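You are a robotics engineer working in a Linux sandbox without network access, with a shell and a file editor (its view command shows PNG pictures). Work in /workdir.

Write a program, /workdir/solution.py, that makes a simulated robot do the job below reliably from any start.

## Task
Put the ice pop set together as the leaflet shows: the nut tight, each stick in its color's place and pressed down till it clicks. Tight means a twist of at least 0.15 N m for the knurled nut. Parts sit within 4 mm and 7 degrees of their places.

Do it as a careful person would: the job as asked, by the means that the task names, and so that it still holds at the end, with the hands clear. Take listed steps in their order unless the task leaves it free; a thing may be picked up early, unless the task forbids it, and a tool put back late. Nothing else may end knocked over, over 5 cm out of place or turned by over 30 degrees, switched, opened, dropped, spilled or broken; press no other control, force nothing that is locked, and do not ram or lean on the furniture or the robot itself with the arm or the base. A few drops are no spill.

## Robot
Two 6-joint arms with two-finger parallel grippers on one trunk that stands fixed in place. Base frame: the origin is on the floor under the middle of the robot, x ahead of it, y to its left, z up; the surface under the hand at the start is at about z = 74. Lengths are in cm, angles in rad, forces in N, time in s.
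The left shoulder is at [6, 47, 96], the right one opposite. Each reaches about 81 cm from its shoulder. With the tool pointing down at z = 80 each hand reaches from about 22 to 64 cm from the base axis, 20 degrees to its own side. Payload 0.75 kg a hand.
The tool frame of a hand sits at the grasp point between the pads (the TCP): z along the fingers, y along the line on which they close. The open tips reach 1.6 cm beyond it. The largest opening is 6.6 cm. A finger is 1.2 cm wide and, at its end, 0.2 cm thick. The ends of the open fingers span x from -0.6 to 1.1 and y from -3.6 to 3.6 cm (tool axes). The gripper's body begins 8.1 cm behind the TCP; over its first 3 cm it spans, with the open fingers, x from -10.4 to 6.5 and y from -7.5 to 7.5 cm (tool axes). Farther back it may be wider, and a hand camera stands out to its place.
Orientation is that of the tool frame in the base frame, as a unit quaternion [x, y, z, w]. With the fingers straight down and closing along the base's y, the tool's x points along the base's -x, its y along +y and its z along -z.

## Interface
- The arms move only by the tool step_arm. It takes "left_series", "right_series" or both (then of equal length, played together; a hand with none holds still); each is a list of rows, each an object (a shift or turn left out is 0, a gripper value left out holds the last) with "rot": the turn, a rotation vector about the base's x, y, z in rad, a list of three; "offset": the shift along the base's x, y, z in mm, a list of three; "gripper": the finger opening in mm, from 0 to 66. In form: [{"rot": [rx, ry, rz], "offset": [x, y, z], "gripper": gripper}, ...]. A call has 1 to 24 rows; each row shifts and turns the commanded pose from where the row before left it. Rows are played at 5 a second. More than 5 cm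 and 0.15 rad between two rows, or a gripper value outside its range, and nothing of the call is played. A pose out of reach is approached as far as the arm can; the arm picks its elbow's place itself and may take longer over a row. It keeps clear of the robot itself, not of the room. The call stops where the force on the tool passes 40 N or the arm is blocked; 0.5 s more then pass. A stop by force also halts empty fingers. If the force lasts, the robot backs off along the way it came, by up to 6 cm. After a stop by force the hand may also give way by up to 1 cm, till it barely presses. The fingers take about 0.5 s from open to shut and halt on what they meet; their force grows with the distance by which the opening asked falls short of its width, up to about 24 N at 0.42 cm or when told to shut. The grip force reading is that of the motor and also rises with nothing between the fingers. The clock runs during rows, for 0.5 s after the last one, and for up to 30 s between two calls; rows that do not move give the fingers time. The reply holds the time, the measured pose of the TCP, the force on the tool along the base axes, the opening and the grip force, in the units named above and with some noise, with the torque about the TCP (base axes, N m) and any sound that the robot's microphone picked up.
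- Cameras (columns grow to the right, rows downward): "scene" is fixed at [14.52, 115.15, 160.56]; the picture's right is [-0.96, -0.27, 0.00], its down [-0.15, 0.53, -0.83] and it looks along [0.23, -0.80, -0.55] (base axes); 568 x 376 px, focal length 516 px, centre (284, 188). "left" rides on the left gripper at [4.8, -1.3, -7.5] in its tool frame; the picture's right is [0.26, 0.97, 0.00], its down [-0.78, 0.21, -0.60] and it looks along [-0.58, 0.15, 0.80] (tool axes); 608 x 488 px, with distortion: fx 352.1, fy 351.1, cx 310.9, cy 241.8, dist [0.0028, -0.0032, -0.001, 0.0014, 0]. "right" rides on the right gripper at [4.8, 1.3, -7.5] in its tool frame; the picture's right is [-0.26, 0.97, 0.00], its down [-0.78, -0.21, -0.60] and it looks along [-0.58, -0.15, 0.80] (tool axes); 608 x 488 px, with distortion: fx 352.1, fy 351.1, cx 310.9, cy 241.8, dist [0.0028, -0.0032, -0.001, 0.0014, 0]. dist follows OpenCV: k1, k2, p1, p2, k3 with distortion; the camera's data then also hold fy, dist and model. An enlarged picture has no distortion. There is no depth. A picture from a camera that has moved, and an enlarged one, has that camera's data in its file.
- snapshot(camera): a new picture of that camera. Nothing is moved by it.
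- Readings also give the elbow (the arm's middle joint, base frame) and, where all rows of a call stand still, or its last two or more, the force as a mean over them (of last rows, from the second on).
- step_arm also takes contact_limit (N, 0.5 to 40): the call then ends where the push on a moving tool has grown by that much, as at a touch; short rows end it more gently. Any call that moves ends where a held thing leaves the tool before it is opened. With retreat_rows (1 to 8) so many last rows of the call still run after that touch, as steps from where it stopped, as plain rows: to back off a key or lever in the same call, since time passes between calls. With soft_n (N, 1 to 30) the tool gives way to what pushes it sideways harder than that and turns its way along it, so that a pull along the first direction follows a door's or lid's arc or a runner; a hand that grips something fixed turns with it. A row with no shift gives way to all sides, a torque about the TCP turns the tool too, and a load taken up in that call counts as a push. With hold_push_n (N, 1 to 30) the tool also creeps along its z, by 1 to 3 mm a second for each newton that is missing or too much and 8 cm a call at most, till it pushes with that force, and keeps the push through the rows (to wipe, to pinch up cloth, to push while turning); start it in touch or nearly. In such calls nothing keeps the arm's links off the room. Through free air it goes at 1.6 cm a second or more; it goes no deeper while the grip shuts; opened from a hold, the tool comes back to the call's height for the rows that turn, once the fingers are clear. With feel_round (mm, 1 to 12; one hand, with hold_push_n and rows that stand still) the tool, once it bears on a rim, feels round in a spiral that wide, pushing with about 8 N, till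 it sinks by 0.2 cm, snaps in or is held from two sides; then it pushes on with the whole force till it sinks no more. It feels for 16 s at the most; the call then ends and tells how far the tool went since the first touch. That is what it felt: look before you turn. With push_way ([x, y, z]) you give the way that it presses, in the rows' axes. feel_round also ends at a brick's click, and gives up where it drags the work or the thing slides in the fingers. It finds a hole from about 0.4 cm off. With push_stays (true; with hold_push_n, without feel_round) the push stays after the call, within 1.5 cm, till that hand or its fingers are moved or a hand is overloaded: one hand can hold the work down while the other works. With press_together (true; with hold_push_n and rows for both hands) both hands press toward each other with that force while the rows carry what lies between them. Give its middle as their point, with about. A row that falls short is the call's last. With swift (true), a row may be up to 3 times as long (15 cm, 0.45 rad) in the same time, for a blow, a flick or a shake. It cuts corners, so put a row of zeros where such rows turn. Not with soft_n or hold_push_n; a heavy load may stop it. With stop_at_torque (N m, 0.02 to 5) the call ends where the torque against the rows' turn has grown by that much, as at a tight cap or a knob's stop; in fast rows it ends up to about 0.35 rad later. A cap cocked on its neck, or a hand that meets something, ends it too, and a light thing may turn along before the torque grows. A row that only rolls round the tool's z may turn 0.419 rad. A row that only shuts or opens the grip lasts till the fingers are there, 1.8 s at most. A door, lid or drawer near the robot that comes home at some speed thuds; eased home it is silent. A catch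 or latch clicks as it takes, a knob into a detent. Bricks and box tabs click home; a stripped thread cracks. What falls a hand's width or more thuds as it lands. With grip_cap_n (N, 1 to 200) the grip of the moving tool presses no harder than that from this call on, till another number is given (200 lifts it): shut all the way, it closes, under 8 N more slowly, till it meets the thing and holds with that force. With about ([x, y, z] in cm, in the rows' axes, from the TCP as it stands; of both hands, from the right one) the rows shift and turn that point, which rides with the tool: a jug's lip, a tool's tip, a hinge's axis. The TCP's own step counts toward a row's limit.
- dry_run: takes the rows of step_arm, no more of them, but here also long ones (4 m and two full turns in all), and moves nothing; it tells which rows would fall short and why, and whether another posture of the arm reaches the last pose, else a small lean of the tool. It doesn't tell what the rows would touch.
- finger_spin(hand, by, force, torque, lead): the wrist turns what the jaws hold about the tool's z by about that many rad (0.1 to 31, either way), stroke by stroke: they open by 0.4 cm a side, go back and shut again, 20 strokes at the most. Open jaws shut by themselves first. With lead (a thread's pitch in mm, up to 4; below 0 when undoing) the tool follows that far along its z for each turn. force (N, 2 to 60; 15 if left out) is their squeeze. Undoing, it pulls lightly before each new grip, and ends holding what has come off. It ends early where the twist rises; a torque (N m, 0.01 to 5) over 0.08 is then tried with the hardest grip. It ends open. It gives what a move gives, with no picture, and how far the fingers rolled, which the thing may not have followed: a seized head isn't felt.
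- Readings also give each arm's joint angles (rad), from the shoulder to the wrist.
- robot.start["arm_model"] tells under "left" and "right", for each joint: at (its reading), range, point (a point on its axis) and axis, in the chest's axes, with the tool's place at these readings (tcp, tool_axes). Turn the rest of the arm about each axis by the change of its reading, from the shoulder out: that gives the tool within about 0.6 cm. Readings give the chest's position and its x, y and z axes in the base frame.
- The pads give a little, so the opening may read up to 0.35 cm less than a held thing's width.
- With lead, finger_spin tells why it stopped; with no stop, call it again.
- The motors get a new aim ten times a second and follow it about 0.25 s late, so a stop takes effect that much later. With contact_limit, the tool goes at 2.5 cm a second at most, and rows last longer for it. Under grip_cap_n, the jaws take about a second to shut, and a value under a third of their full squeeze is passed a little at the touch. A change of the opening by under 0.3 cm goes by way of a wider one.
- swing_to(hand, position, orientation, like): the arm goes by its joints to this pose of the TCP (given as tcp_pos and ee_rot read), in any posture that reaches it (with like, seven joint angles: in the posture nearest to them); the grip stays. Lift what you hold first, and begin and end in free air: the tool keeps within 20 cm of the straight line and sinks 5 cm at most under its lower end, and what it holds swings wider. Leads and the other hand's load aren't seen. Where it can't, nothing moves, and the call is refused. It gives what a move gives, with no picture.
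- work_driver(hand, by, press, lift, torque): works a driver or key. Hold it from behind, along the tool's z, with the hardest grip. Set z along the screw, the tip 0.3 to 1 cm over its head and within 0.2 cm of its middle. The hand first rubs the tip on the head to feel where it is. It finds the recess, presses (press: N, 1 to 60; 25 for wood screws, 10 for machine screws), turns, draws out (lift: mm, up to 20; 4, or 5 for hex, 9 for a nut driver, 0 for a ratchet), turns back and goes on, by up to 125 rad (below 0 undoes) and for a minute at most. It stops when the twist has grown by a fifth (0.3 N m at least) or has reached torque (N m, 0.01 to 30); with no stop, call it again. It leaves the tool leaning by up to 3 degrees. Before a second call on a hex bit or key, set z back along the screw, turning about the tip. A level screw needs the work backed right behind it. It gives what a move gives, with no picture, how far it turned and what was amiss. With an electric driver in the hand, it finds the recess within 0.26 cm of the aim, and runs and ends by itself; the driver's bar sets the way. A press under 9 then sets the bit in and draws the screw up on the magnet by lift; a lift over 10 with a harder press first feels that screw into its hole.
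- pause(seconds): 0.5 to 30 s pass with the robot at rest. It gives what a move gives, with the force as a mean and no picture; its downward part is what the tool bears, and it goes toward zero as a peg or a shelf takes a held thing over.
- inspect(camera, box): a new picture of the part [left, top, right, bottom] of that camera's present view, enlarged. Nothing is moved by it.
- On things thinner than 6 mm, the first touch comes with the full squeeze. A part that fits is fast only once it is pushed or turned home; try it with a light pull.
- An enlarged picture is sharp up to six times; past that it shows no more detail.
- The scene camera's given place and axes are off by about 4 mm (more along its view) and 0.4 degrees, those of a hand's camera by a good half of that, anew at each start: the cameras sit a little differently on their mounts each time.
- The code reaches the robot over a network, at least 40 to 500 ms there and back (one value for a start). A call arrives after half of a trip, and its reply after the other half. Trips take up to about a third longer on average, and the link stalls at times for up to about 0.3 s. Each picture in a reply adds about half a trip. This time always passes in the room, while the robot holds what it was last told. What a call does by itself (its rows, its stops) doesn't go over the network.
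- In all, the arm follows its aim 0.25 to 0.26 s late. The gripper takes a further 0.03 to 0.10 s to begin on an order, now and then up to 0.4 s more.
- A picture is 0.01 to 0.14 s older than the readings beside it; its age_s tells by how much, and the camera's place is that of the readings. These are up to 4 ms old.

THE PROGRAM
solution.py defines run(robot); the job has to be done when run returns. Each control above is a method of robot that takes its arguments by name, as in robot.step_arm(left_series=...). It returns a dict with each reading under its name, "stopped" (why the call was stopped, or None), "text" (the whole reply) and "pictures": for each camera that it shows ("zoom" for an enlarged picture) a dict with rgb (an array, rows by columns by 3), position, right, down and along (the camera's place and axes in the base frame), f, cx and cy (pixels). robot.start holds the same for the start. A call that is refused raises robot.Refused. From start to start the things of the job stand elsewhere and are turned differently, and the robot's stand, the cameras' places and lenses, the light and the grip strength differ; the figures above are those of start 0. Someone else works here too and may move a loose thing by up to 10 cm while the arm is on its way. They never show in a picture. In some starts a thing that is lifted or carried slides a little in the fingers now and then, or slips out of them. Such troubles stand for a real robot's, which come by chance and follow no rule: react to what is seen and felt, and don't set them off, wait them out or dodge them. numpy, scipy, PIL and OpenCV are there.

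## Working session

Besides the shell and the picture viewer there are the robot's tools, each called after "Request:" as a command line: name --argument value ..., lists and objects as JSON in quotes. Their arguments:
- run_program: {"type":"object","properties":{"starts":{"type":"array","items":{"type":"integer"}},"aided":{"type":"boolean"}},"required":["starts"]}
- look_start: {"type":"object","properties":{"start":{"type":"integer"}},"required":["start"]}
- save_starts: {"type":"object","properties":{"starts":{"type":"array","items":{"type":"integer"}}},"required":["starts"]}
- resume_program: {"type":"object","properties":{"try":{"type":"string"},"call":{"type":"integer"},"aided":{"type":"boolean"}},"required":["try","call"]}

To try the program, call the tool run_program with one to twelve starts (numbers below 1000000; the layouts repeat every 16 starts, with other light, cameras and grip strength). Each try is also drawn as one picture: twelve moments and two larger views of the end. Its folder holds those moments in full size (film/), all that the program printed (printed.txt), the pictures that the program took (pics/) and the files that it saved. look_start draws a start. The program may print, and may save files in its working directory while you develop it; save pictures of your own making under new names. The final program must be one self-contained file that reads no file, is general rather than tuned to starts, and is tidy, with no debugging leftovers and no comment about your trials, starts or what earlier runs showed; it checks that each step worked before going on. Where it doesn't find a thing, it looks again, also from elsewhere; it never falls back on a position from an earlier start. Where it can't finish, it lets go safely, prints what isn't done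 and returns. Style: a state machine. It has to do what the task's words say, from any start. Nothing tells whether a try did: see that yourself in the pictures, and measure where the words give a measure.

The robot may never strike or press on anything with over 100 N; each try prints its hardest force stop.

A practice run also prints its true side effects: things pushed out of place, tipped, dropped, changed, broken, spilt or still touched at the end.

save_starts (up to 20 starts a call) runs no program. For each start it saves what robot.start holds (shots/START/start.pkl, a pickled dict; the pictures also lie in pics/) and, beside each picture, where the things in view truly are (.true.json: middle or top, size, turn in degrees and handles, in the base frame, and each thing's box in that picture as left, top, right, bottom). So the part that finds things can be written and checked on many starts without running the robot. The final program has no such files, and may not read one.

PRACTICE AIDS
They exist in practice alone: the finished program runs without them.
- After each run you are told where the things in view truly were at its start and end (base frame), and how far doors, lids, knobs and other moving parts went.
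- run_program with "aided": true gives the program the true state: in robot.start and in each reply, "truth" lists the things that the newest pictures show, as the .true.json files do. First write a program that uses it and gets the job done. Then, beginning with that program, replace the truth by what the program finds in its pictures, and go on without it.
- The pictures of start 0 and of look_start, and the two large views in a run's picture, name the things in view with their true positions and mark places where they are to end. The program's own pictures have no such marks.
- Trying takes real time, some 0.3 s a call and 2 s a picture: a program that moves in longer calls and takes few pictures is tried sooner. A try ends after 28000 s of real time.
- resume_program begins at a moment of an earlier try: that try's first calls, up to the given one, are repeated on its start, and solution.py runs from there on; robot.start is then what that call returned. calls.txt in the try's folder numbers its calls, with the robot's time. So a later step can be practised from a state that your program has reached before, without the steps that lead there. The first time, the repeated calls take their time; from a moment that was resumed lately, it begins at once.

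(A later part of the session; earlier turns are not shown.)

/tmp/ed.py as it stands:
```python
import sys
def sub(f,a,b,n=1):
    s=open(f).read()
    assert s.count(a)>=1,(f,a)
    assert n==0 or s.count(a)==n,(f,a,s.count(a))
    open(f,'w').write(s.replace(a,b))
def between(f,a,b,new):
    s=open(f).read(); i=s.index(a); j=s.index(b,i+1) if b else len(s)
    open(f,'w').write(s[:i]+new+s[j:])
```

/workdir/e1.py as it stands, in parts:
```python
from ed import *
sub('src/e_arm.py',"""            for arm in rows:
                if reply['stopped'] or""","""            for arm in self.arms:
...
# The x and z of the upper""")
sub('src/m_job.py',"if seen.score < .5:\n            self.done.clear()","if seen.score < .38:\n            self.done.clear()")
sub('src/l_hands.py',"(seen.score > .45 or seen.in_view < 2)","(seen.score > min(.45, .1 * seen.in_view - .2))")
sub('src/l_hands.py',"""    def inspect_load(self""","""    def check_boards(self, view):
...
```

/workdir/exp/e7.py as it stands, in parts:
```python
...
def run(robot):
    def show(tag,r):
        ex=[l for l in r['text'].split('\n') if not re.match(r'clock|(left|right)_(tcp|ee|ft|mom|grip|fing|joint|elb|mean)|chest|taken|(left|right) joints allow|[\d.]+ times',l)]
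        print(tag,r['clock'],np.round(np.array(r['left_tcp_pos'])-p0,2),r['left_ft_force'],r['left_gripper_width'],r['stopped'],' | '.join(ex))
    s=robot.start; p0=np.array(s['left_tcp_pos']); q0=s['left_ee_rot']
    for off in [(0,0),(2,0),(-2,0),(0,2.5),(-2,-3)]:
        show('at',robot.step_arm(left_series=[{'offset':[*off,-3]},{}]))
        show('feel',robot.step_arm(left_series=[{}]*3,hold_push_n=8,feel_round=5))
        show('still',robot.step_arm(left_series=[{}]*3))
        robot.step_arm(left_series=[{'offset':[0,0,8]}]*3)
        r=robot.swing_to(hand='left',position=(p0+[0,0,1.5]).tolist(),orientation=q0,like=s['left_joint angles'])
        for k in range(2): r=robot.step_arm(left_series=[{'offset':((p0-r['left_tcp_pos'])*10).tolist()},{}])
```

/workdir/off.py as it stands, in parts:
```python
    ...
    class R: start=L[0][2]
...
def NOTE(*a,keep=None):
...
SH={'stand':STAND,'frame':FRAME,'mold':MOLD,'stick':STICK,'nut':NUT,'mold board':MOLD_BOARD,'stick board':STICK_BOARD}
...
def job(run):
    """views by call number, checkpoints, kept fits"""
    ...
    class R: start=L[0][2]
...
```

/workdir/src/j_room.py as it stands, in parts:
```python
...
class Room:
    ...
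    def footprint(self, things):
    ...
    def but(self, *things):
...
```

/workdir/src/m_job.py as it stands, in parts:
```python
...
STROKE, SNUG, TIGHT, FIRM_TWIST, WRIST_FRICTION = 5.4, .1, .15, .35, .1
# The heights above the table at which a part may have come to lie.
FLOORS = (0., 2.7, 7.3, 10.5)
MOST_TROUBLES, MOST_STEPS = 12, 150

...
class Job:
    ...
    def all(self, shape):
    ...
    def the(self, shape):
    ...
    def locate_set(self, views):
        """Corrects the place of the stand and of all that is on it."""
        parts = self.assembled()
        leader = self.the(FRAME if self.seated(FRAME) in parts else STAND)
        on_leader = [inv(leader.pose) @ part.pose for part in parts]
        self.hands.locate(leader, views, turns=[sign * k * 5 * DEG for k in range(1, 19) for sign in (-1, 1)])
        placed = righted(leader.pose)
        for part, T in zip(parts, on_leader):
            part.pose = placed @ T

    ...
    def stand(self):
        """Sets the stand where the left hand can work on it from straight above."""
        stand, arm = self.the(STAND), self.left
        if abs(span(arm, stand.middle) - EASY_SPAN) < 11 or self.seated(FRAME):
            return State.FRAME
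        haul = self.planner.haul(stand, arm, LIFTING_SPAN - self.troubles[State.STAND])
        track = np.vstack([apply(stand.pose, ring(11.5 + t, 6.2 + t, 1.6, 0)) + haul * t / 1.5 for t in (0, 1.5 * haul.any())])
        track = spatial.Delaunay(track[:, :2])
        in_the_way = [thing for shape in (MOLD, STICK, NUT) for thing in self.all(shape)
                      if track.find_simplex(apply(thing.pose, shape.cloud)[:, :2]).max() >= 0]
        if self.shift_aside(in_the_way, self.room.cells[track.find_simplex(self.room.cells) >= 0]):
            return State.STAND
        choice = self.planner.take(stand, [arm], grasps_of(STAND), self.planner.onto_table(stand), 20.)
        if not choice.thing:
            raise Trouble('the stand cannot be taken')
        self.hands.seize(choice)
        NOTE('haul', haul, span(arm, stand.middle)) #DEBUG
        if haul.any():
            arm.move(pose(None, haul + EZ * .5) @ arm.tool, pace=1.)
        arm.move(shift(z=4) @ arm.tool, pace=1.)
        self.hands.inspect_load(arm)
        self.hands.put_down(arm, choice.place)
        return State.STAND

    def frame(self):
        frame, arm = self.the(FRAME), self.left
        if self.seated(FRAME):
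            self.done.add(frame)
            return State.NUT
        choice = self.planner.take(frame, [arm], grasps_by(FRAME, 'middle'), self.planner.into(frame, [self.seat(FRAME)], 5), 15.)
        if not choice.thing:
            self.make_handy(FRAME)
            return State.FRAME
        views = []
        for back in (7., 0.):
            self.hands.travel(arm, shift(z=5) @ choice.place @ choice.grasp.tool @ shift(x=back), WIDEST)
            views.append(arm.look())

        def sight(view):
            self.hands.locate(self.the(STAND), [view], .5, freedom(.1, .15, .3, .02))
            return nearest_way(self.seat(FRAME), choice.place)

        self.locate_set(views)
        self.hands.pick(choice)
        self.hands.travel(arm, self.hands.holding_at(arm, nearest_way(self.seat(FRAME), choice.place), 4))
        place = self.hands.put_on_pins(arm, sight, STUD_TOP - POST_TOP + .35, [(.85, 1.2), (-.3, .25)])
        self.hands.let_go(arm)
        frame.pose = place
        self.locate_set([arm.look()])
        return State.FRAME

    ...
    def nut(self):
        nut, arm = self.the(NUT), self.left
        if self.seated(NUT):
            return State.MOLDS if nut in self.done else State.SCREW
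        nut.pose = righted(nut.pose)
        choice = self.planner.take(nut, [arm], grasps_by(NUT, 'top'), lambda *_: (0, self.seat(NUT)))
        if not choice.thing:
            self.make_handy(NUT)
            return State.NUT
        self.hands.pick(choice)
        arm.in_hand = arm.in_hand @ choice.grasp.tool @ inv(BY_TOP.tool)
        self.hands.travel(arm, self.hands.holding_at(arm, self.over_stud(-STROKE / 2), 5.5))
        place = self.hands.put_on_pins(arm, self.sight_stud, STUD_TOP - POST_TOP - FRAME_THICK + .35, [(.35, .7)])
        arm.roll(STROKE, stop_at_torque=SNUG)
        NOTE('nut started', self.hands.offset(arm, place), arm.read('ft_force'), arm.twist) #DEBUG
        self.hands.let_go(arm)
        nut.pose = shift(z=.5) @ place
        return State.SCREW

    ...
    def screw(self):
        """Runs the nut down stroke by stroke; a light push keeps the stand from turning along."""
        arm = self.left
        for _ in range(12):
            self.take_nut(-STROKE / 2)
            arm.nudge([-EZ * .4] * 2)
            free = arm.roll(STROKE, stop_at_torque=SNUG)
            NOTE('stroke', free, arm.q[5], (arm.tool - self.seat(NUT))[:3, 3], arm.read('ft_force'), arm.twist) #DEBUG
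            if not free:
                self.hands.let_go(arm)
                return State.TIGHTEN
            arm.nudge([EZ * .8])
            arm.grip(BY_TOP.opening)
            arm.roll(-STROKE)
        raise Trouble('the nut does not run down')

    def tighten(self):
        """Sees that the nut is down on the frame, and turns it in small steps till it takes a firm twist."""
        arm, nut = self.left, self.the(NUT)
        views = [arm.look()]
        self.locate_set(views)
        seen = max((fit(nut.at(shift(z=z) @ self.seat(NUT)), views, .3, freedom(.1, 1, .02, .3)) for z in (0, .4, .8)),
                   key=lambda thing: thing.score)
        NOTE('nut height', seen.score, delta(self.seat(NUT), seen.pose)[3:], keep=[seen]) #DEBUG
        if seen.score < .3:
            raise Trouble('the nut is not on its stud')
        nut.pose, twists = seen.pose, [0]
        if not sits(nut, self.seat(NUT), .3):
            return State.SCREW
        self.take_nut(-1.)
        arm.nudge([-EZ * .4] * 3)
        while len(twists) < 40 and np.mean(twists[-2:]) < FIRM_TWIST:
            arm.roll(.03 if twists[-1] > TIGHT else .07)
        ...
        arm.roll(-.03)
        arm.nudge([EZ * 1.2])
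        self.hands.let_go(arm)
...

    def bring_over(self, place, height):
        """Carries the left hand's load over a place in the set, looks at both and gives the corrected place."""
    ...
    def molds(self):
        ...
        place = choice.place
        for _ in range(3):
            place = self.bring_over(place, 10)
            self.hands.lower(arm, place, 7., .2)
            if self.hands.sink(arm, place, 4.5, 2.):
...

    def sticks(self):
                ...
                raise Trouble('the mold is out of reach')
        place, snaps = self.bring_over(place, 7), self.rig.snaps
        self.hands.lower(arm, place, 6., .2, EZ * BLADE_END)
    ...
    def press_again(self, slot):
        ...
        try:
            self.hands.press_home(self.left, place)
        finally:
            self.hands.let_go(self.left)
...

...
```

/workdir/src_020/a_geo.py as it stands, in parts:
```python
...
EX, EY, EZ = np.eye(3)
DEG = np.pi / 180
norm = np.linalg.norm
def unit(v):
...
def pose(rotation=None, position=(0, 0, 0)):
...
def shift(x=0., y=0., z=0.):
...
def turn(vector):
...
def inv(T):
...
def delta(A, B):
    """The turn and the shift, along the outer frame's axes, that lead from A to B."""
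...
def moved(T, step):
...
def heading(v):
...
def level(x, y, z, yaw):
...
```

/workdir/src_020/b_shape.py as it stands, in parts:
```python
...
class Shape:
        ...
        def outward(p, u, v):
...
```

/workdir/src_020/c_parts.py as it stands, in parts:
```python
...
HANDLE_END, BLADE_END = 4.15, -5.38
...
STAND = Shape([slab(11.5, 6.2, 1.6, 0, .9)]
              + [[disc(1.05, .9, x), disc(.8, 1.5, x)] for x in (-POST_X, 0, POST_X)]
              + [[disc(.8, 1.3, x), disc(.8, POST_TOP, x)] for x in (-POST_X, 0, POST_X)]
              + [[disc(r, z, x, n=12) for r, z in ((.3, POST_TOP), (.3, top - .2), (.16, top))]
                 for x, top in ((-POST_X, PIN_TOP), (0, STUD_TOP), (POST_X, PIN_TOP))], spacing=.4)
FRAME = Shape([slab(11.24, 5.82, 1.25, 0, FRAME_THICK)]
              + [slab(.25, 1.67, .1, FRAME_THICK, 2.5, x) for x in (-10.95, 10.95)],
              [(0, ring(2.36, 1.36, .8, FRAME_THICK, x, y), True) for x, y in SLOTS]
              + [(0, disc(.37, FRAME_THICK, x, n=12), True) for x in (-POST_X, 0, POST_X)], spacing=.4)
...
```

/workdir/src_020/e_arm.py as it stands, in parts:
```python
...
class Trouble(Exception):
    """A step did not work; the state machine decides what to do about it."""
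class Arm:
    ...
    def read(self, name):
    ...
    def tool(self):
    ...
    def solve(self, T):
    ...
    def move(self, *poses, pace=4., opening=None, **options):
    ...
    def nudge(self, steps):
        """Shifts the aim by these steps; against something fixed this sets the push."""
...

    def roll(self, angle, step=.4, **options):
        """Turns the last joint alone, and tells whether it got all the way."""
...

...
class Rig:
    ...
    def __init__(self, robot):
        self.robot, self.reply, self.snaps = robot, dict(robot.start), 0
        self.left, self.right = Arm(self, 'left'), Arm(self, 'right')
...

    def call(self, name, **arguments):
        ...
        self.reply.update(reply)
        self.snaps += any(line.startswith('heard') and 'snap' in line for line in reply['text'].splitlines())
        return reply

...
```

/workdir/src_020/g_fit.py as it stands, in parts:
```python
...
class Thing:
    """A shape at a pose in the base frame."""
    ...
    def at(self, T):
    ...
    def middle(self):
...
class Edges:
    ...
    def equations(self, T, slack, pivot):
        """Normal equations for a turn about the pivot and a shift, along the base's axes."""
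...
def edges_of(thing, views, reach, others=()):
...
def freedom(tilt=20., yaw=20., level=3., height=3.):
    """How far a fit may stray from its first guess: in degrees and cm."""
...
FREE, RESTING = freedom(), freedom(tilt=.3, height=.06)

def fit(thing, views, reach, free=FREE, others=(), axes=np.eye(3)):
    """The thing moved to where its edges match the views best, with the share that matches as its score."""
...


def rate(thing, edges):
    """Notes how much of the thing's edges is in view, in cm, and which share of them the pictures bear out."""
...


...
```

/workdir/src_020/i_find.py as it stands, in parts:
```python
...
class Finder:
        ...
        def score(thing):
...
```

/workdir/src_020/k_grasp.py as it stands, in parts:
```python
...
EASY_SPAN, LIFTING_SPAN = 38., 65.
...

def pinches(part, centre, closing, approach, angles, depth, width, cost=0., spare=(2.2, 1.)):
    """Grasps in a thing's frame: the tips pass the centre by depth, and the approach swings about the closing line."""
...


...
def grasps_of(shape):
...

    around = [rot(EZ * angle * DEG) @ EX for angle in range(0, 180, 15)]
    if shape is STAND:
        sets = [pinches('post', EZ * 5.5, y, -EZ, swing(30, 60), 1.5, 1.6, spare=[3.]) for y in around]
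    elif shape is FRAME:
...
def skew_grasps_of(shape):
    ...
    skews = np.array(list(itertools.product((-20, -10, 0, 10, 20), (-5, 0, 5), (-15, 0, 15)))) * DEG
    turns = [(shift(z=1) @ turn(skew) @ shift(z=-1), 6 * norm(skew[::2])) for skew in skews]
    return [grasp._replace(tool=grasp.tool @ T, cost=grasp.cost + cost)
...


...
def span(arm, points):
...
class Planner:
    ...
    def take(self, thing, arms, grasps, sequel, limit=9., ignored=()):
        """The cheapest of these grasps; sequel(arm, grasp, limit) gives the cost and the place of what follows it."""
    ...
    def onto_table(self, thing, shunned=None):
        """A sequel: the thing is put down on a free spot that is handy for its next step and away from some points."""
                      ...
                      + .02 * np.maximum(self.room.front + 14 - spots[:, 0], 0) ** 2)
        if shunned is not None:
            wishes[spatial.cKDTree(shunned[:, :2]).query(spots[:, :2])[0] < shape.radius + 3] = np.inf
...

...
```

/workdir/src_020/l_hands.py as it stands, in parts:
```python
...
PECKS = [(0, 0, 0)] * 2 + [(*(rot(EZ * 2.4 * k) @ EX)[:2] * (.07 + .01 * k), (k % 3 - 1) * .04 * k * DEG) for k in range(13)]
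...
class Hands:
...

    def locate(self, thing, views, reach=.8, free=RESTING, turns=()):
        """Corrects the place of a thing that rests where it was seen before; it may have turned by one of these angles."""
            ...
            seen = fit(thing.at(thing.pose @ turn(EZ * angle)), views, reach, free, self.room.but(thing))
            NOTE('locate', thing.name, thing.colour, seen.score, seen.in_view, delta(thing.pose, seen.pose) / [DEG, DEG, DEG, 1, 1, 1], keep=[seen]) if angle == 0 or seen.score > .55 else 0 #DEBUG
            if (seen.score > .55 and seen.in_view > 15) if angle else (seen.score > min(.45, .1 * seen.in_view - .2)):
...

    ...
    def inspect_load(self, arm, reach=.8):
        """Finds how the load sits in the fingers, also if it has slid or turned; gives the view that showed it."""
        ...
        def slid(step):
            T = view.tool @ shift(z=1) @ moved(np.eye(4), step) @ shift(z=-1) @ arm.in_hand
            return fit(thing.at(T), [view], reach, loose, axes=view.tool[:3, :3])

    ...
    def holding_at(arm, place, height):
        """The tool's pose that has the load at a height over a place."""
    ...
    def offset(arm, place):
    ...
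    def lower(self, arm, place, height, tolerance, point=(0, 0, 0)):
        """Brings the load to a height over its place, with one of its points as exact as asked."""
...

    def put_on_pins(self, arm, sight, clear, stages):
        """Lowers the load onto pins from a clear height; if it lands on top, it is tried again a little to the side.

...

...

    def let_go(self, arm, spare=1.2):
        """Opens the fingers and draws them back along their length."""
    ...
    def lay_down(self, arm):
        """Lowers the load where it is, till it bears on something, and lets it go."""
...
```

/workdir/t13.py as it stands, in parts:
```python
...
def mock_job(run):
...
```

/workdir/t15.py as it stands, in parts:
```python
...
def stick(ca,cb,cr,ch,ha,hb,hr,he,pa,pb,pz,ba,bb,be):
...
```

```bash
cd /workdir && export OMP_NUM_THREADS=1 && python - <<'EOF'
from ed import *
between('src/g_fit.py','def fit(thing','def rate(','''def fit(thing, views, reach, free=FREE, others=(), axes=np.eye(3), riders=()):
    """The thing moved to where its edges match the views best, with the share that matches as its score.

    Riders are things that move with it and whose edges count too.
    """
    riders = [(rider, inv(thing.pose) @ rider.pose) for rider in riders]
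    thing, anchor = thing.at(thing.pose), thing.pose @ pose(None, thing.shape.middle)
    both = np.kron(np.eye(2), axes)
    prior = both @ np.diag(free ** -2.) @ both.T
    while True:
        group = {thing: np.eye(4), **{rider.at(thing.pose @ on): on for rider, on in riders}}
        edges = {part: edges_of(part, views, reach, [t for t in (*others, *group) if t is not part]) for part in group}
        for slack in np.geomspace(reach / 2, reach / 5, 5):
            centred = thing.pose @ pose(None, thing.shape.middle)
            sums = [e.equations(thing.pose @ on, slack, thing.middle) for part, on in group.items() for e in edges[part]]
            step = np.linalg.solve(prior + sum(H for H, _ in sums), prior @ delta(centred, anchor) + sum(b for _, b in sums))
            thing.pose = moved(centred, step) @ pose(None, -thing.shape.middle)
        if reach < .3:
            break
        reach = max(reach / 2, .25)
    rate(thing, edges[thing])
    return thing


''')
EOF
sed -n '/^def fit/,/^def views_of/p' src/g_fit.py | tail -14
cat > t45.py <<'EOF'
from off import *
import re
res=[]
for run in sys.argv[1:]:
    g,V,P,K=job(run)
    tr=open(f'runs/{run}/trace.txt').read()
    iv={int(m[1]):(float(m[2]),float(m[3])) for m in re.finditer(r'\[(\d+)\] locate frame ([\d.]+) ([\d.]+)',tr)}
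    F=[(i,ts[0]) for i,w,ts in K if w=='locate' and ts[0].shape is FRAME]
    for n,(i,f) in enumerate(F):
        p=P[max(k for k in P if k<i)]
        if p['state'] not in('MOLDS','STICKS') or i not in V.calls: continue
        ts=[Thing(SH[nm],T,c) for nm,T,c in p['things']]
        fr=[t for t in ts if t.shape is FRAME][0]
        good=[x.pose for j,x in F if iv[j][1]>35 and iv[j][0]>.55 and norm(x.pose[:3,3]-fr.pose[:3,3])<1.6 and abs(j-i)<200]
        if not good: continue
        ref=np.median([T[:3,3] for T in good],0)
        held=[t[0] for j,w,t in K if j==i and w=='load']
        parts=[t for t in ts if t is not fr and t.shape is not STAND and norm(t.middle[:2]-fr.middle[:2])<9 and t.middle[2]>79.5]
        rest=[t for t in ts if t is not fr and t not in parts]+held
        v=[V[i]]; t0=time.time()
        a=fit(fr,v,.8,RESTING,rest+parts); t1=time.time()
        b=fit(fr,v,.8,RESTING,rest,riders=parts); t2=time.time()
        c=fit(b,v,.25,freedom(.3,.3,.03,.06),rest+parts)
        d=fit(fr,v,.4,freedom(.3,.5,.05,.06),rest+parts)
        e=[norm((x.pose[:3,3]-ref)[:2]) for x in (fr,a,b,c,d)]
        res.append([a.in_view]+e+[t1-t0,t2-t1])
        if max(e)>.33: print(run,i,p['state'],'iv %.0f'%a.in_view,np.round(e,2),np.round([x.score for x in (a,b,c,d)],2))
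res=np.array(res)
for m in (res[:,0]<25,res[:,0]>=25): print(m.sum(),'rms',np.sqrt((res[m,1:]**2).mean(0)).round(3).tolist(),'max',res[m,1:].max(0))
EOF
(python t45.py 020_start29 020_start24 020_start20 020_start16 > v/o1.txt &  python t45.py 020_start18 020_start21 020_start23 020_start28 > v/o2.txt; wait); cat v/o1.txt v/o2.txt
```

```text
            break
        reach = max(reach / 2, .25)
    rate(thing, edges[thing])
    return thing


def rate(thing, edges):
    """Notes how much of the thing's edges is in view, in cm, and which share of them the pictures bear out."""
    thing.in_view = sum(e.weight.sum() for e in edges)
    thing.score = sum(e.match(thing.pose, .07)[1] @ e.weight for e in edges) / (thing.in_view + 1.)
    return thing.score


def views_of(point, views, count):
020_start29 397 MOLDS iv 14 [0.05 0.73 0.17 0.17 0.12] [0.59 0.66 0.68 0.62]
020_start24 325 MOLDS iv 55 [0.37 0.26 0.27 0.28 0.31] [0.72 0.72 0.73 0.71]
35 rms [0.106, 0.174, 0.127, 0.127, 0.111, 0.025, 0.123] max [0.28 0.73 0.27 0.29 0.26 0.03 0.2 ]
23 rms [0.144, 0.125, 0.128, 0.126, 0.127, 0.028, 0.071] max [0.37 0.28 0.3  0.29 0.31 0.03 0.14]
020_start18 785 STICKS iv 48 [0.27 0.01 0.06 0.04 0.34] [0.7  0.67 0.69 0.64]
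020_start21 318 MOLDS iv 38 [0.53 0.55 0.55 0.55 0.54] [0.76 0.76 0.76 0.76]
020_start21 337 MOLDS iv 28 [0.55 0.52 0.52 0.52 0.54] [0.81 0.81 0.83 0.8 ]
020_start21 360 MOLDS iv 45 [0.52 0.54 0.56 0.55 0.54] [0.75 0.74 0.75 0.76]
020_start21 379 MOLDS iv 57 [0.51 0.54 0.57 0.55 0.53] [0.71 0.7  0.72 0.71]
020_start21 399 MOLDS iv 30 [0.51 0.49 0.48 0.48 0.49] [0.79 0.78 0.79 0.8 ]
020_start21 417 MOLDS iv 18 [0.39 0.42 0.43 0.42 0.41] [0.85 0.83 0.83 0.86]
020_start21 449 STICKS iv 12 [0.06 0.35 0.04 0.03 0.04] [0.71 0.71 0.75 0.75]
020_start21 487 STICKS iv 21 [0.36 0.04 0.01 0.01 0.28] [0.76 0.8  0.76 0.66]
020_start28 283 MOLDS iv 42 [0.41 0.4  0.4  0.4  0.4 ] [0.79 0.79 0.79 0.79]
020_start28 388 MOLDS iv 17 [0.33 0.26 0.3  0.29 0.28] [0.8  0.73 0.79 0.79]
28 rms [0.139, 0.15, 0.13, 0.126, 0.131, 0.025, 0.118] max [0.39 0.42 0.43 0.42 0.41 0.03 0.19]
21 rms [0.292, 0.286, 0.291, 0.287, 0.294, 0.027, 0.073] max [0.55 0.55 0.57 0.55 0.54 0.03 0.14]
```

```bash
cd /workdir && grep -n -B16 -A3 "TROUBLE" runs/020_start24/trace.txt | cut -c1-150 | head -64; echo; grep -n -B8 -A12 "TROUBLE" runs/020_start16/trace.txt | cut -c1-150
```

```text
181-[404] sink mold -0.10 [ 0.1   0.07 -0.04]
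182-[407] locate mold 0.68 36.37 [ 0.06 -0.05  0.67 -0.   -0.14 -0.01]
183-[407] STATE MOLDS clock 703.40 cpu 93.60 MB 425
184-[407] seize mold [40.98 50.51 75.44] left neck 4.50 tilt 44.87 then 40.00 cost 2.33 [0.  0.  3.5]
185-[409] locate mold 0.68 43.37 [ 0.16 -0.07 -0.13 -0.04 -0.11  0.01]
186-[414] grip mold neck 4.50 4.49 [-0.14  0.3  -0.04 -0.02 -0.08 -0.08]
187-[416] load mold 0.71 20.41 [ 0.45  1.51 -1.01  0.17 -0.02  0.05] 4.49
188-[419] load mold 0.87 20.34 [-1.3   5.01 -0.04  0.5   0.13  0.51] 4.49
189-[419] locate frame 0.75 11.48 [ 0.01 -0.04  0.68  0.05 -0.16  0.01]
190-[421] sink mold 4.50 [ 0.02 -0.16  5.55]
191-[423] load mold 0.88 20.92 [ 0.47  0.24 -0.2   0.07  0.02  0.07] 4.49
192-[423] locate frame 0.78 17.68 [ 0.02 -0.07 -0.08  0.01 -0.01 -0.04]
193-[425] sink mold 4.50 [-0.1  -0.04  5.61]
194-[427] load mold 0.88 20.68 [-0.3  -0.17 -0.25  0.06  0.02 -0.1 ] 4.49
195-[427] locate frame 0.81 18.06 [ 0.03 -0.07 -0.03  0.02  0.02 -0.  ]
196-[429] sink mold 4.50 [ 0.03 -0.31  5.53]
197:[429] TROUBLE the mold does not go into its slot
198-[429] STATE RECOVER clock 745.00 cpu 94.32 MB 425
199-[432] load mold 0.85 20.68 [-0.63  0.47  0.41  0.    0.05  0.12] 4.48
200-[434] sink mold 0.90 [-0.16  0.03  1.03]
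201-[435] sink mold -0.15 [-0.05  0.09  0.04]
202-[442] again mold 0.19 [ -1.84 -20.28 -14.27   2.53  -0.09  -0.54]
203:[442] TROUBLE the mold did not stay where it was put
204-[442] STATE RECOVER clock 769.20 cpu 95.36 MB 425
205-[445] STATE SURVEY clock 775.50 cpu 95.43 MB 425
206-[528] set 0.59 [ 0.03 -0.49  0.09 -0.06  0.01  0.01]

32-[84] STATE STAND clock 143.20 cpu 61.71 MB 442
33-[84] seize stand [52.72  3.91 78.39] left post 1.60 tilt 30.06 then 30.00 cost 1.74 [0.  0.  3.5]
34-[87] locate stand 0.76 79.27 [ 0.03  0.05  0.03 -0.   -0.02  0.02]
35-[91] grip stand post 1.60 1.49 [-0.55 -0.43 -0.18  0.14 -0.04  0.06]
36-[91] haul [0. 0. 0.] 63.55
37-[93] load at first 0.15
38-[93] load stand 0.51 38.49 [ -1.21 -12.27   0.1   -0.87   0.02  -0.47] 0.24
39-[94] step_arm >> stopped in row 12 (left hand): the held thing left the tool; the commanded pose is now the measured one
40:[94] TROUBLE stopped in row 12 (left hand): the held thing left the tool; the commanded pose is now the measured one
41-[94] STATE RECOVER clock 193.80 cpu 62.95 MB 442
42-[101] STATE SURVEY clock 208.20 cpu 63.03 MB 442
43-[184] stock stand 0.16 1079.46
44-[184] found stand 0.69 998.22 [51.83  4.16 78.39]
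45-[184] things 17
46-[184] STATE STAND clock 346.50 cpu 70.46 MB 442
47-[184] seize stand [51.83  4.16 78.39] left post 1.60 tilt 30.06 then 30.00 cost 1.50 [0.  0.  3.5]
48-[187] locate stand 0.77 79.53 [ 0.    0.06  0.06 -0.03 -0.   -0.  ]
49-[193] grip stand post 1.60 1.50 [ 0.86  0.68  0.32 -0.15 -0.04  0.07]
50-[193] haul [0. 0. 0.] 62.70
51-[195] load stand 0.74 43.67 [-0.06  1.15 -0.32 -0.01  0.1   0.08] 1.50
52-[198] load stand 0.70 44.26 [ 0.14 -0.17  0.03 -0.01  0.02  0.  ] 1.50
--
272-[711] sink stick -0.15 [ 0.03  0.02 -0.02]
273-[718] again stick 0.67 [-8.87 -0.18 -2.71 -0.02  0.19  0.04]
274-[718] STATE STICKS clock 1302.70 cpu 101.50 MB 442
275-[718] seize stick purple [ 45.48 -11.31  75.82] right blade 1.06 tilt 17.71 then 40.00 cost 0.51 [0.  0.  3.5]
276-[720] locate stick purple 0.66 21.04 [-0.    0.   -0.8   0.03  0.04 -0.03]
277-[726] grip stick blade 1.06 0.89 [ 0.03  0.02  0.01  0.1  -0.05  0.02]
278-[728] load stick 0.69 15.56 [-4.15  0.4   0.92  0.05  0.15  0.05] 0.89
279-[729] step_arm >> heard: thud | stopped in row 22 (right hand): the held thing left the tool; the commanded pose is now the measured one
280:[729] TROUBLE stopped in row 22 (right hand): the held thing left the tool; the commanded pose is now the measured one
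281-[729] STATE RECOVER clock 1324.30 cpu 102.14 MB 442
282-[740] STATE SURVEY clock 1342.70 cpu 102.27 MB 442
283-[822] set 0.59 [ 0.08  0.02 -0.33 -0.04  0.05 -0.05]
284-[822] stock stick 0.00 278.14
285-[822] found stick purple 0.71 220.82 [44.46  9.11 75.77]
286-[822] things 17
287-[822] STATE STAND clock 1478.20 cpu 117.16 MB 450
288-[822] STATE FRAME clock 1478.20 cpu 117.20 MB 450
289-[822] STATE NUT clock 1478.20 cpu 117.23 MB 450
290-[822] STATE MOLDS clock 1478.20 cpu 117.26 MB 450
291-[822] STATE STICKS clock 1478.20 cpu 117.29 MB 450
292-[822] seize stick purple [44.46  9.11 75.77] right rim 0.83 tilt 47.03 then 42.27 cost 3.96 [0.  0.  3.5]
```

```bash
cd /workdir && export OMP_NUM_THREADS=1 && python - <<'EOF'
from ed import *
# riders
sub('src/g_fit.py','''    Riders are things that move with it and whose edges count too.
    """
    riders = [(rider, inv(thing.pose) @ rider.pose) for rider in riders]
''','''    Riders are things, each with its pose on this one, whose edges count too.
    """
''')
between('src/l_hands.py','    def locate(','            NOTE(\'locate\'','''    def locate(self, thing, views, reach=.8, free=RESTING, turns=(), riders=()):
        """Corrects the place of a thing that rests where it was seen before; it may have turned by one of these angles."""
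        others, riders = self.room.but(thing, *riders), [(rider, inv(thing.pose) @ rider.pose) for rider in riders]
        for angle in (0, *turns):
            seen = fit(thing.at(thing.pose @ turn(EZ * angle)), views, reach, free, others, riders=riders)
''')
sub('src/m_job.py','''        self.hands.locate(leader, views, turns=[sign * k * 5 * DEG for k in range(1, 19) for sign in (-1, 1)])
''','''        self.hands.locate(leader, views, turns=[sign * k * 5 * DEG for k in range(1, 19) for sign in (-1, 1)],
                          riders=[part for part in parts if part in self.done and part is not leader])
''')
# push
sub('src/e_arm.py','''    def roll(self''','''    def bear_down(self, force):
        """Lowers the aim till the hand presses with this force, and gives the step that takes the push off again."""
        steps = [self.downward * .4] * 2
        self.nudge(steps)
        while self.push < force and len(steps) < 7:
            steps.append(steps[0])
            self.nudge(steps[-1:])
        return -np.sum(steps, axis=0)

    @property
    def push(self):
        return self.read('ft_force')[2]

    @property
    def downward(self):
        """The shift of the aim that gives a push straight down; the soft joints would let the hand creep outward."""
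        return -EZ - .25 * unit((self.tool[:3, 3] - self.link.shoulder) * [1, 1, 0])

    def roll(self''')
sub('src/m_job.py','''            arm.nudge([-EZ * .4] * 2)
            free''','''            relief = arm.bear_down(9)
            free''')
sub('src/m_job.py','''            arm.nudge([EZ * .8])''','''            arm.nudge([relief])''')
sub('src/m_job.py','''        arm.nudge([-EZ * .4] * 3)''','''        relief = arm.bear_down(16)''')
sub('src/m_job.py','''        arm.nudge([EZ * 1.2])''','''        arm.nudge([relief])''')
# stand slid
sub('src/m_job.py','''        arm.move(shift(z=4) @ arm.tool, pace=1.)
        self.hands.inspect_load(arm)
''','''        arm.move(shift(z=4) @ arm.tool, pace=1.)
        if arm.opening < choice.grasp.width / 2:
            self.hands.lay_down(arm)
            raise Trouble('the stand has slid in the fingers')
        self.hands.inspect_load(arm)
''')
# mold tilt
sub('src/m_job.py','''        for _ in range(3):
            place = self.bring_over(place, 10)
''','''        for tilt in UNSEEN_TILTS:
            place = self.bring_over(place, 10)
            arm.in_hand = between_pads(turn(EY * tilt)) @ arm.in_hand
''')
sub('src/m_job.py','''MOST_TROUBLES, MOST_STEPS''','''# A mold may lean toward or away from the hand's camera by more than its picture shows.
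UNSEEN_TILTS = np.array([0, 0, -5, 5, -10, 10]) * DEG
MOST_TROUBLES, MOST_STEPS''')
sub('src/l_hands.py','''view.tool @ shift(z=1) @ moved(np.eye(4), step) @ shift(z=-1) @ arm.in_hand''','''view.tool @ between_pads(moved(np.eye(4), step)) @ arm.in_hand''')
sub('src/k_grasp.py','''(shift(z=1) @ turn(skew) @ shift(z=-1), 6''','''(between_pads(turn(skew)), 6''')
sub('src/k_grasp.py','''def pinches(''','''def between_pads(T):
    """This motion about the spot where the pads hold a thing, in the tool frame."""
    return shift(z=1) @ T @ shift(z=-1)


def pinches(''')
EOF
cat > t46.py <<'EOF'
from off import *
# radial force and drift during vertical nudges
import glob
rows=[]
for run in sys.argv[1:]:
    g,V,P,K=job(run); a=g.left; prev=None
    for i,(n,k,r) in enumerate(g.log):
        g.reply.update(r)
        cur=(a.tool[:3,3].copy(),np.array(a.read('ft_force')))
        s=k.get('left_series') if n=='step_arm' else None
        if s and all(set(x)=={'offset'} and abs(x['offset'][0])+abs(x['offset'][1])<1e-6 and x['offset'][2]<0 for x in s):
            u=unit((cur[0]-a.link.shoulder)*[1,1,0]); dF=cur[1]-prev[1]; d=cur[0]-prev[0]
            rows.append((span(a,cur[0]),sum(x['offset'][2] for x in s)/10,d@u,d[2],dF@u,dF[2],prev[1][2],cur[1][2]))
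        prev=cur
for r in rows[::2]: print(np.round(r,2))
EOF
python t46.py 020_start20 020_start24 020_start21 020_start28
```

```text
[38.88 -0.8   0.14  0.   -6.03 15.1  -0.6  14.5 ]
[39.   -0.8   0.28 -0.   -3.26  7.5  -0.4   7.1 ]
[38.85 -0.8   0.04 -0.12 -9.22 13.6   5.9  19.5 ]
[ 39.05  -1.2    0.06  -0.12 -11.91  21.2    5.    26.2 ]
[40.52 -0.5   0.01 -0.05 -2.55  2.8  22.2  25.  ]
[ 33.01  -0.5    0.02   0.07   5.48 -19.2   30.9   11.7 ]
[32.88 -0.3  -0.03 -0.11 -1.71  7.1  19.9  27.  ]
[43.5  -0.8   0.05 -0.04 -2.85  9.9   2.5  12.4 ]
[43.51 -0.8  -0.   -0.12 -1.04  7.2   0.4   7.6 ]
[43.71 -0.8   0.28 -0.02 -1.05  2.3   0.2   2.5 ]
[42.93 -0.8   0.13 -0.05  0.22  6.3   0.3   6.6 ]
[50.43 -0.3   0.03 -0.3  -1.94  2.2   9.2  11.4 ]
[41.82 -0.3   0.03 -0.07 -1.71  1.   10.3  11.3 ]
[45.78 -0.3   0.03 -0.13 -0.98  0.6   8.1   8.7 ]
[38.93 -0.8   0.02 -0.08 -3.18 13.1   0.2  13.3 ]
[39.   -0.8   0.08 -0.02 -5.53 13.    0.6  13.6 ]
[39.26 -0.8   0.32 -0.08 -0.9   1.2   0.1   1.3 ]
[ 39.51  -1.2    0.07  -0.12 -12.23  23.4    3.2   26.6 ]
[45.4  -0.3  -0.01 -0.2   0.12  9.2   6.8  16.  ]
[45.34 -0.8   0.03 -0.05 -6.48  8.4   4.   12.4 ]
[45.59 -0.8   0.28  0.    1.14  0.2  -0.8  -0.6 ]
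[45.49 -0.8   0.01 -0.05 -4.12 10.7   0.1  10.8 ]
[45.89 -1.2   0.04 -0.12 -5.91 15.    3.6  18.6 ]
```

```bash
cd /workdir && export OMP_NUM_THREADS=1 && python - <<'EOF'
from ed import *
between('src/l_hands.py','    def put_on_pins(','    def let_go(','''    def poise(self, arm, place, clear, peck):
        """Brings the load to a clear height over its place, on its way down; gives the step that trims what it is off."""
        x, y, yaw = peck
        start = place @ level(x, y, clear, yaw)
        self.lower(arm, start, .55, .07)
        arm.move(self.holding_at(arm, start, 0), pace=.3)
        NOTE('peck', x, y, self.offset(arm, place) @ arm.tool[:3, :3]) #DEBUG
        return -.7 * self.offset(arm, start)

    def put_on_pins(self, arm, sight, clear, stages):
        """Lowers the load onto pins from a clear height; if it lands on top, it is tried again a little to the side.

        sight(view) tells the load's place. A stage is a height to aim for and one that the load has to pass.
        """
        hover = arm.tool
        for peck in PECKS:
            place = sight(self.inspect_load(arm, .5))
            trim, height = self.poise(arm, place, clear, peck), clear
            for aim, mark in stages:
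                arm.nudge([trim] + [EZ * (aim - height) / 4] * 4)
                NOTE('  down', aim, self.offset(arm, place) @ arm.tool[:3, :3], self.offset(arm, place)[2], arm.read('ft_force')) #DEBUG
                trim, height = 0 * trim, aim
                if self.offset(arm, place)[2] > mark:
                    break
            else:
                return place
            arm.move(shift(z=1.5) @ arm.tool, hover, pace=1.)
        raise Trouble(f'the {arm.held.name} does not go on')

    def press_home(self, arm, lead_in, force):
        """Takes these steps, then presses the load ever harder, up to a force; tells whether it snapped in."""
        snaps = self.rig.snaps
        for steps in [lead_in + [arm.downward * .25] * 3] + [[arm.downward * .3]] * 7:
            arm.nudge(steps)
            NOTE('press', self.rig.snaps > snaps, delta(arm.held.DBG, arm.tool @ arm.in_hand) / [DEG, DEG, DEG, 1, 1, 1], arm.read('ft_force')) #DEBUG
            if self.rig.snaps > snaps or arm.push > force:
                break
        arm.move(arm.tool, pace=1.)
        return self.rig.snaps > snaps

''')
between('src/m_job.py','        place, snaps = self.bring_over(place, 7)','                self.hands.let_go(arm)\n                stick.pose','''        place = self.bring_over(place, 7)
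        self.hands.lower(arm, place, 6., .2, EZ * BLADE_END)
        for peck, force in zip(PECKS, np.linspace(*STICK_PUSHES, 9)):
            stick.DBG = place #DEBUG
            trim = self.hands.poise(arm, place, .8, peck)
            if self.hands.press_home(arm, [trim, -EZ * .18, -EZ * .18], force):
''')
sub('src/m_job.py','''        try:
            self.hands.press_home(self.left, place)''','''        stick.DBG = place #DEBUG
        try:
            self.hands.press_home(self.left, [], np.mean(STICK_PUSHES))''')
sub('src/m_job.py','''# The heights above the table''','''STICK_PUSHES = (18., 26.)
# The heights above the table''')
EOF
sed -n '/place = self.bring_over(place, 7)/,/does not click/p' src/m_job.py; cat t13.py r13.sh
```

```text
        place = self.bring_over(place, 7)
        self.hands.lower(arm, place, 6., .2, EZ * BLADE_END)
        for peck, force in zip(PECKS, np.linspace(*STICK_PUSHES, 9)):
            stick.DBG = place #DEBUG
            trim = self.hands.poise(arm, place, .8, peck)
            if self.hands.press_home(arm, [trim, -EZ * .18, -EZ * .18], force):
                self.hands.let_go(arm)
                stick.pose = place
                self.done.add(stick)
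                return State.STICKS
            arm.move(shift(z=2.5) @ arm.tool, pace=1.)
            place = self.bring_over(place, 0)
        raise Trouble('the stick does not click')
# offline run of the state machine on a perfect kinematic robot; perception is stubbed out
from off import *
import off
class Mock:
    class Refused(Exception): pass
    def __init__(s,start): s.start=start
def mock_job(run):
    L=load(run); J=Job(Mock(L[0][2])); g=J.rig; del L
    e,_=pickle.load(open(f'v/cal_{run}.pkl','rb'))
    for a,x in zip(g.arms,e): a.adopt(x)
    R=Room.__new__(Room); R.__dict__.update(pickle.load(open(f'v/room_{run}.pkl','rb'))); R.things=things(run)
    J.room=R; J.planner=Planner(g,R); J.hands=H=Hands(g,R); J.calls=0
    def setq(a,q):
        j=np.zeros(7); j[JOINTS]=(q-a.errors[:6])*a.link.signs; g.reply[a.side+'_joint angles']=j
    for a in g.arms:
        setq(a,a.link.inverse(parking(a)))
        def move(*poses,pace=4.,opening=None,a=a,**k):
            worst=9
            for q in a.route(poses,min(pace,2)):
                T=a.link.forward(q)
                if pace>2.5:
                    held=[x.held for x in g.arms]
                    pp,ww=swept([T],opening or a.opening); dd=R.distances(pp,R.but(*held))-ww/2
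                    if dd.min()<worst: worst=dd.min(); at=pp[dd.argmin()]
                    if a.held and T[2,3]>TABLE+12: worst=min(worst,R.distances(apply(T@a.in_hand,a.held.shape.cloud),R.but(*held)).min())
                    o=g.left if a is g.right else g.right
                    d=spatial.distance.cdist(apply(T,hand_points(round(a.opening,1))[0]),apply(o.tool,H.bulk(o) if 0 else hand_points(round(o.opening,1))[0])).min()
                    if d<2.5: print('      HANDS NEAR %.1f'%d)
            if worst<0: print('      near miss %.1f'%worst,a.side,a.held and a.held.name,T[:3,3],'at',at)
            setq(a,q); J.calls+=1
            if opening is not None: g.reply[a.side+'_gripper_width']=opening
            return {'text':'click twist','stopped':None}
        a.move=move; a.settle=lambda *x,**k: np.zeros(6); a.look=lambda: None
        def grip(o,a=a): g.reply[a.side+'_gripper_width']=o or J.width; return a.opening
        a.grip=grip
    co=H.close_on
    def close_on(a,t,gr,w): J.width=gr.width; co(a,t,gr,w)
    H.close_on=close_on
    g.call=lambda *a,**k: {'text':'click twist','stopped':None}
    H.locate=H.check_boards=lambda *a,**k: None
    def il(a,*x): a.held.pose=a.tool@a.in_hand
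    H.inspect_load=il
    def f(t,*a,**k): t=t.at(t.pose); t.score=1; return t
    off.fit=f
    J.screw=lambda: (J.done.add(J.the(NUT)),setattr(J.the(NUT),'pose',J.seat(NUT)),State.MOLDS)[2]; J.check=lambda: (print('   ok'),State.DONE)[1]; J.recover=lambda: State.DONE; H.press_home=lambda *a: setattr(g,'snaps',g.snaps+1); H.put_on_pins=lambda a,sight,*x: (a.move(H.holding_at(a,sight(None),0)),sight(None))[1]; import traceback; off.traceback=traceback
    n=[0]
    def cp(*a):
        n[0]+=1
        if n[0]>34: raise SystemError
    off.CHECKPOINT=cp
    return J
def note(*a,keep=None):
    if a[0] in('seize','put','haul','TROUBLE'): print('  %.0fs'%(time.process_time()-t0),*[('%.1f'%x if isinstance(x,float) else np.round(x,1) if isinstance(x,np.ndarray) else x) for x in a if x is not None])
off.NOTE=note
if __name__=='__main__':
  for s in map(int,sys.argv[1:]):
    print('start',s); J=mock_job(f'01{int(s>7)}_start{s}'); t0=time.process_time(); 
    try: J.run(State.STAND)
    except SystemError: print('   LOOP')
export OMP_NUM_THREADS=1; (timeout 500 python t13.py $1 > v/o1 2>&1 & timeout 500 python t13.py $2 > v/o2 2>&1; wait); cat v/o1 v/o2 | grep -v "cost [01]\.[0-9] \|haul \[0. 0. 0.\|put stand" | sed 's/\[0.  0.  3.5\]//' | awk '/^start/{n=0} {if(n++<12 || /LOOP|ok|TROUBLE/)print}'
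```

```bash
cd /workdir && export OMP_NUM_THREADS=1 && python - <<'EOF'
from ed import *
sub('src/e_arm.py','self.robot, self.reply, self.snaps = robot, dict(robot.start), 0','self.robot, self.reply, self.snapped = robot, dict(robot.start), False')
sub('src/e_arm.py','self.snaps += any','self.snapped |= any')
sub('src/l_hands.py','''        snaps = self.rig.snaps
''','')
s=open('src/l_hands.py').read().replace('self.rig.snaps > snaps','self.rig.snapped'); open('src/l_hands.py','w').write(s)
sub('src/m_job.py','''        place = self.bring_over(place, 7)
''','''        place, self.rig.snapped = self.bring_over(place, 7), False
''')
sub('src/m_job.py','''        stick.DBG = place #DEBUG
        try:''','''        stick.DBG = place #DEBUG
        self.rig.snapped = False
        try:''')
between('src/k_grasp.py','''        if shape is STAND:
            wishes''','        if shunned is not None','''        wishes = .02 * np.maximum(self.room.front + 14 - spots[:, 0], 0) ** 2
        if shape is STAND:
            wishes += ((reach - EASY_SPAN) / 5) ** 2
        else:
            wishes += (np.maximum(np.abs(reach - 43) - 9, 0) / 3) ** 2 + .01 * norm((spots - thing.middle)[:, :2], axis=1)
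''')
sub('t13.py',"H.press_home=lambda *a: setattr(g,'snaps',g.snaps+1)","H.press_home=lambda *a: True")
EOF
grep -n "snaps" src/*.py; sh r13.sh "0 1 2 3 4 5 6 7" "8 9 10 11 12 13 14 15" | cut -c1-140
```

```text
src/e_arm.py:198:        return View(self.rig.call('snapshot', camera=self.side)['pictures'][self.side], self)
start 0
  1s seize stand [52.7  3.8 78.5] left post 1.6 tilt 30.1 then 30.0 cost 2.1 
  8s seize nut [ 38.6 -17.8  74.8] right side 2.3 tilt 15.0 then 15.0 cost 5.3 
  30s seize stick purple [69.1 -7.5 76.1] right rim 0.8 tilt 52.8 then 65.9 cost 4.6 
  32s seize stick blue [ 70.9 -29.1  76.7] right rim 0.8 tilt 50.9 then 50.1 cost 12.7 
   ok
start 1
  11s seize stick blue [ 59.6 -10.3  76.7] right rim 0.8 tilt 30.4 then 28.9 cost 3.2 
  12s haul [0. 4. 0.] 68.3
  21s seize nut [ 38.9 -34.4  74.7] right top 2.3 tilt 0.0 then 0.0 cost 4.3 
   ok
start 2
  16s seize nut [ 62.8 -10.6  74.7] right side 2.3 tilt 24.8 then 24.8 cost 20.5 
   ok
start 3
  15s seize mold [44.4 10.6 75.6] left body 4.3 tilt 5.5 then 9.0 cost 7.2 
  16s seize stand [50.4  1.6 78.4] left post 1.6 tilt 30.1 then 30.0 cost 2.3 
  31s seize mold [44.  63.5 75.5] left body 4.3 tilt 36.0 then 36.0 cost 7.6 
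  31s seize mold [47.  62.  75.5] left neck 4.5 tilt 44.0 then 40.0 cost 2.4 
   ok
start 4
  1s haul [-1.5  2.6  0. ] 67.1
  36s seize nut [ 76.3 -30.4  74.7] right side 2.3 tilt 41.1 then 41.1 cost 18.4 
  57s seize stick blue [ 43.7 -28.2  76.2] right rim 0.8 tilt 30.6 then 40.0 cost 6.6 
   ok
start 5
  6s haul [-5.2  3.   0. ] 69.6
   ok
start 6
  1s haul [-0.5  0.9  0. ] 66.0
  12s seize nut [ 29.6 -31.2  74.8] right top 2.3 tilt 0.0 then 0.0 cost 2.8 
  37s seize stick purple [ 58.5 -24.3  75.8] right blade 1.1 tilt 17.4 then 40.0 cost 3.8 
  48s seize stick pink [ 51.5 -21.5  80.4] right handle 1.2 tilt 29.5 then 38.0 cost 2.5 [1.3 0.7 6.5]
   ok
start 7
  12s seize mold [26.9 27.6 75.2] left body 4.3 tilt 11.1 then 6.0 cost 7.9 
  13s seize mold [38.  12.5 75.5] left neck 4.5 tilt 44.0 then 40.0 cost 2.3 
   ok
start 8
  10s seize stick pink [61.  -1.6 76.7] right cap 3.2 tilt 35.5 then 10.4 cost 6.7 
  30s seize mold [41.  50.5 75.3] left body 4.3 tilt 7.8 then 6.0 cost 7.0 
  31s seize mold [53.  56.  75.5] left neck 4.5 tilt 44.0 then 40.0 cost 2.3 
  52s seize stick purple [ 45.  -41.1  75.8] right rim 0.8 tilt 32.8 then 42.3 cost 3.2 
  53s seize stick purple [ 67.9 -20.9  76.6] right rim 0.8 tilt 64.0 then 40.0 cost 7.4 
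   ok
start 9
  2s seize stick pink [ 40.7 -13.6  75.8] right blade 1.1 tilt 2.2 then 0.0 cost 2.0 
  6s haul [-3.5  3.5  0. ] 70.0
  10s seize nut [ 61.9 -18.8  74.8] right side 2.3 tilt 15.0 then 15.0 cost 5.5 
  15s seize mold [61.8  8.4 78.2] left neck 2.5 tilt 39.8 then 40.0 cost 2.1 
  22s seize mold [39.2 42.4 75.5] left body 4.3 tilt 6.5 then 6.0 cost 7.4 
  22s seize mold [54.5 45.5 75.5] left neck 4.5 tilt 44.0 then 40.0 cost 3.6 
  50s seize stick blue [ 65.3 -15.1  76.6] right rim 0.8 tilt 29.5 then 42.3 cost 3.5 
   ok
start 10
  7s seize nut [ 40.8 -42.5  74.7] right top 2.3 tilt 0.0 then 0.0 cost 5.6 [3.5 0.  2.5]
  12s seize mold [60.2  1.  78.3] left neck 4.5 tilt 50.1 then 50.0 cost 4.5 
  44s seize stick blue [ 35.6 -41.8  75.3] right rim 0.8 tilt 43.9 then 42.3 cost 4.1 
   ok
start 11
  25s seize stick purple [ 61.5 -12.3  76.7] right rim 0.8 tilt 29.3 then 42.3 cost 2.1 
  26s seize stick pink [28.3 10.8 76.7] right blade 0.3 tilt 40.5 then 50.0 cost 4.2 
  28s seize stick blue [40.6 -8.9 75.7] right handle 1.9 tilt 3.0 then 55.0 cost 4.8 
      HANDS NEAR 2.3
   ok
start 12
  1s seize stand [55.7 14.4 78.5] left post 1.6 tilt 29.8 then 30.0 cost 4.1 
  19s seize mold [44.5 61.1 75.5] left body 4.3 tilt 6.0 then 6.0 cost 7.1 
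  20s seize mold [44.  21.5 75.5] left neck 4.5 tilt 44.0 then 40.0 cost 2.4 
      near miss -1.8 left None [45.78  4.26 94.59] at [39.98 98.79 91.09]
  45s seize stick blue [ 67.5 -10.8  76.6] right blade 0.3 tilt 34.8 then 78.8 cost 6.1 
  52s seize stick purple [ 51.  -23.1  80.3] right handle 1.2 tilt 34.3 then 38.0 cost 3.8 [-1.3 -0.7  6.5]
   ok
start 13
  37s seize stick blue [58.5 -7.4 76.7] right blade 0.3 tilt 34.6 then 78.8 cost 2.0 
   ok
start 14
  2s seize stand [57.8  0.4 78.5] left post 1.6 tilt 44.9 then 45.0 cost 2.8 
  2s haul [-3.5  3.5  0. ] 69.8
  5s seize nut [ 74.5 -26.8  74.7] right side 2.3 tilt 45.0 then 45.0 cost 8.3 
  9s seize mold [73.8 26.9 78.3] left neck 4.5 tilt 39.8 then 40.0 cost 3.3 
  25s seize stick pink [ 50.  -31.4  76.3] right rim 0.8 tilt 48.7 then 42.3 cost 4.3 [-0.7  1.3  3.5]
  25s seize stick purple [ 66.5 -13.5  76.6] right rim 0.8 tilt 30.3 then 65.9 cost 6.4 
   ok
start 15
  2s haul [-5.8  1.6  0. ] 69.7
  7s seize nut [ 40.8 -16.   74.8] right side 2.3 tilt 15.0 then 15.0 cost 3.0 
  11s seize mold [ 34.7 -14.2  78.3] left neck 4.5 tilt 29.9 then 30.0 cost 2.9 
  12s seize mold [ 57.5 -19.7  78.3] right neck 2.5 tilt 10.3 then 10.0 cost 2.2 
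   ok
```

```bash
cd /workdir && export OMP_NUM_THREADS=1 && cat > t47.py <<'EOF'
from t13 import *
ims=[]
for s in range(16):
    J=mock_job(f'01{int(s>7)}_start{s}'); R=J.room; st=J.the(STAND)
    c=J.planner.take(st,[J.left],grasps_of(STAND),J.planner.onto_table(st),20.,[t for t in R.things if t.shape.radius<10])
    T=c.place; print(s,T[:2,3],round(heading(T[:,0])/DEG),'span %.0f front %.0f'%(span(J.left,T[:3,3]),R.front),'cost %.1f'%c.cost)
    h=np.uint8(np.clip(R.height*9,0,255)); im=cv2.applyColorMap(h,cv2.COLORMAP_JET); im[R.height==0]=255; im[R.footprint(R.things)]=(0,0,0); im[R.footprint([st.at(T)])]=(255,0,255); im[R.cells[...,0]<R.front]//=2
    ims.append(cv2.copyMakeBorder(im[::-1,::-1].copy(),2,2,2,2,cv2.BORDER_CONSTANT))
cv2.imwrite('v/a.png',np.vstack([np.hstack(ims[k:k+4]) for k in range(0,16,4)]))
EOF
python t47.py
```

```text
0 [45.5 65. ] -90 span 43 front 35 cost 2.1
1 [44.  51.5] 105 span 38 front 30 cost 0.8
2 [41. 62.] 90 span 38 front 30 cost 1.2
3 [38.  69.5] -75 span 39 front 25 cost 0.7
4 [41.  66.5] -90 span 40 front 30 cost 1.0
5 [41. 62.] -60 span 38 front 25 cost 1.3
6 [39.5 65. ] -90 span 38 front 25 cost 0.6
7 [38.  69.5] 90 span 39 front 24 cost 0.6
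8 [39.5 71. ] -90 span 41 front 30 cost 1.4
9 [42.5 63.5] -90 span 40 front 30 cost 1.6
10 [38. 68.] -75 span 38 front 25 cost 0.6
11 [39.5 68. ] 0 span 40 front 24 cost 0.9
12 [42.5 74. ] 0 span 45 front 30 cost 4.1
13 [36.5 71. ] 90 span 39 front 25 cost 0.7
14 [45.5 63.5] -90 span 43 front 35 cost 2.8
15 [42.5 57.5] 90 span 38 front 30 cost 1.4
```

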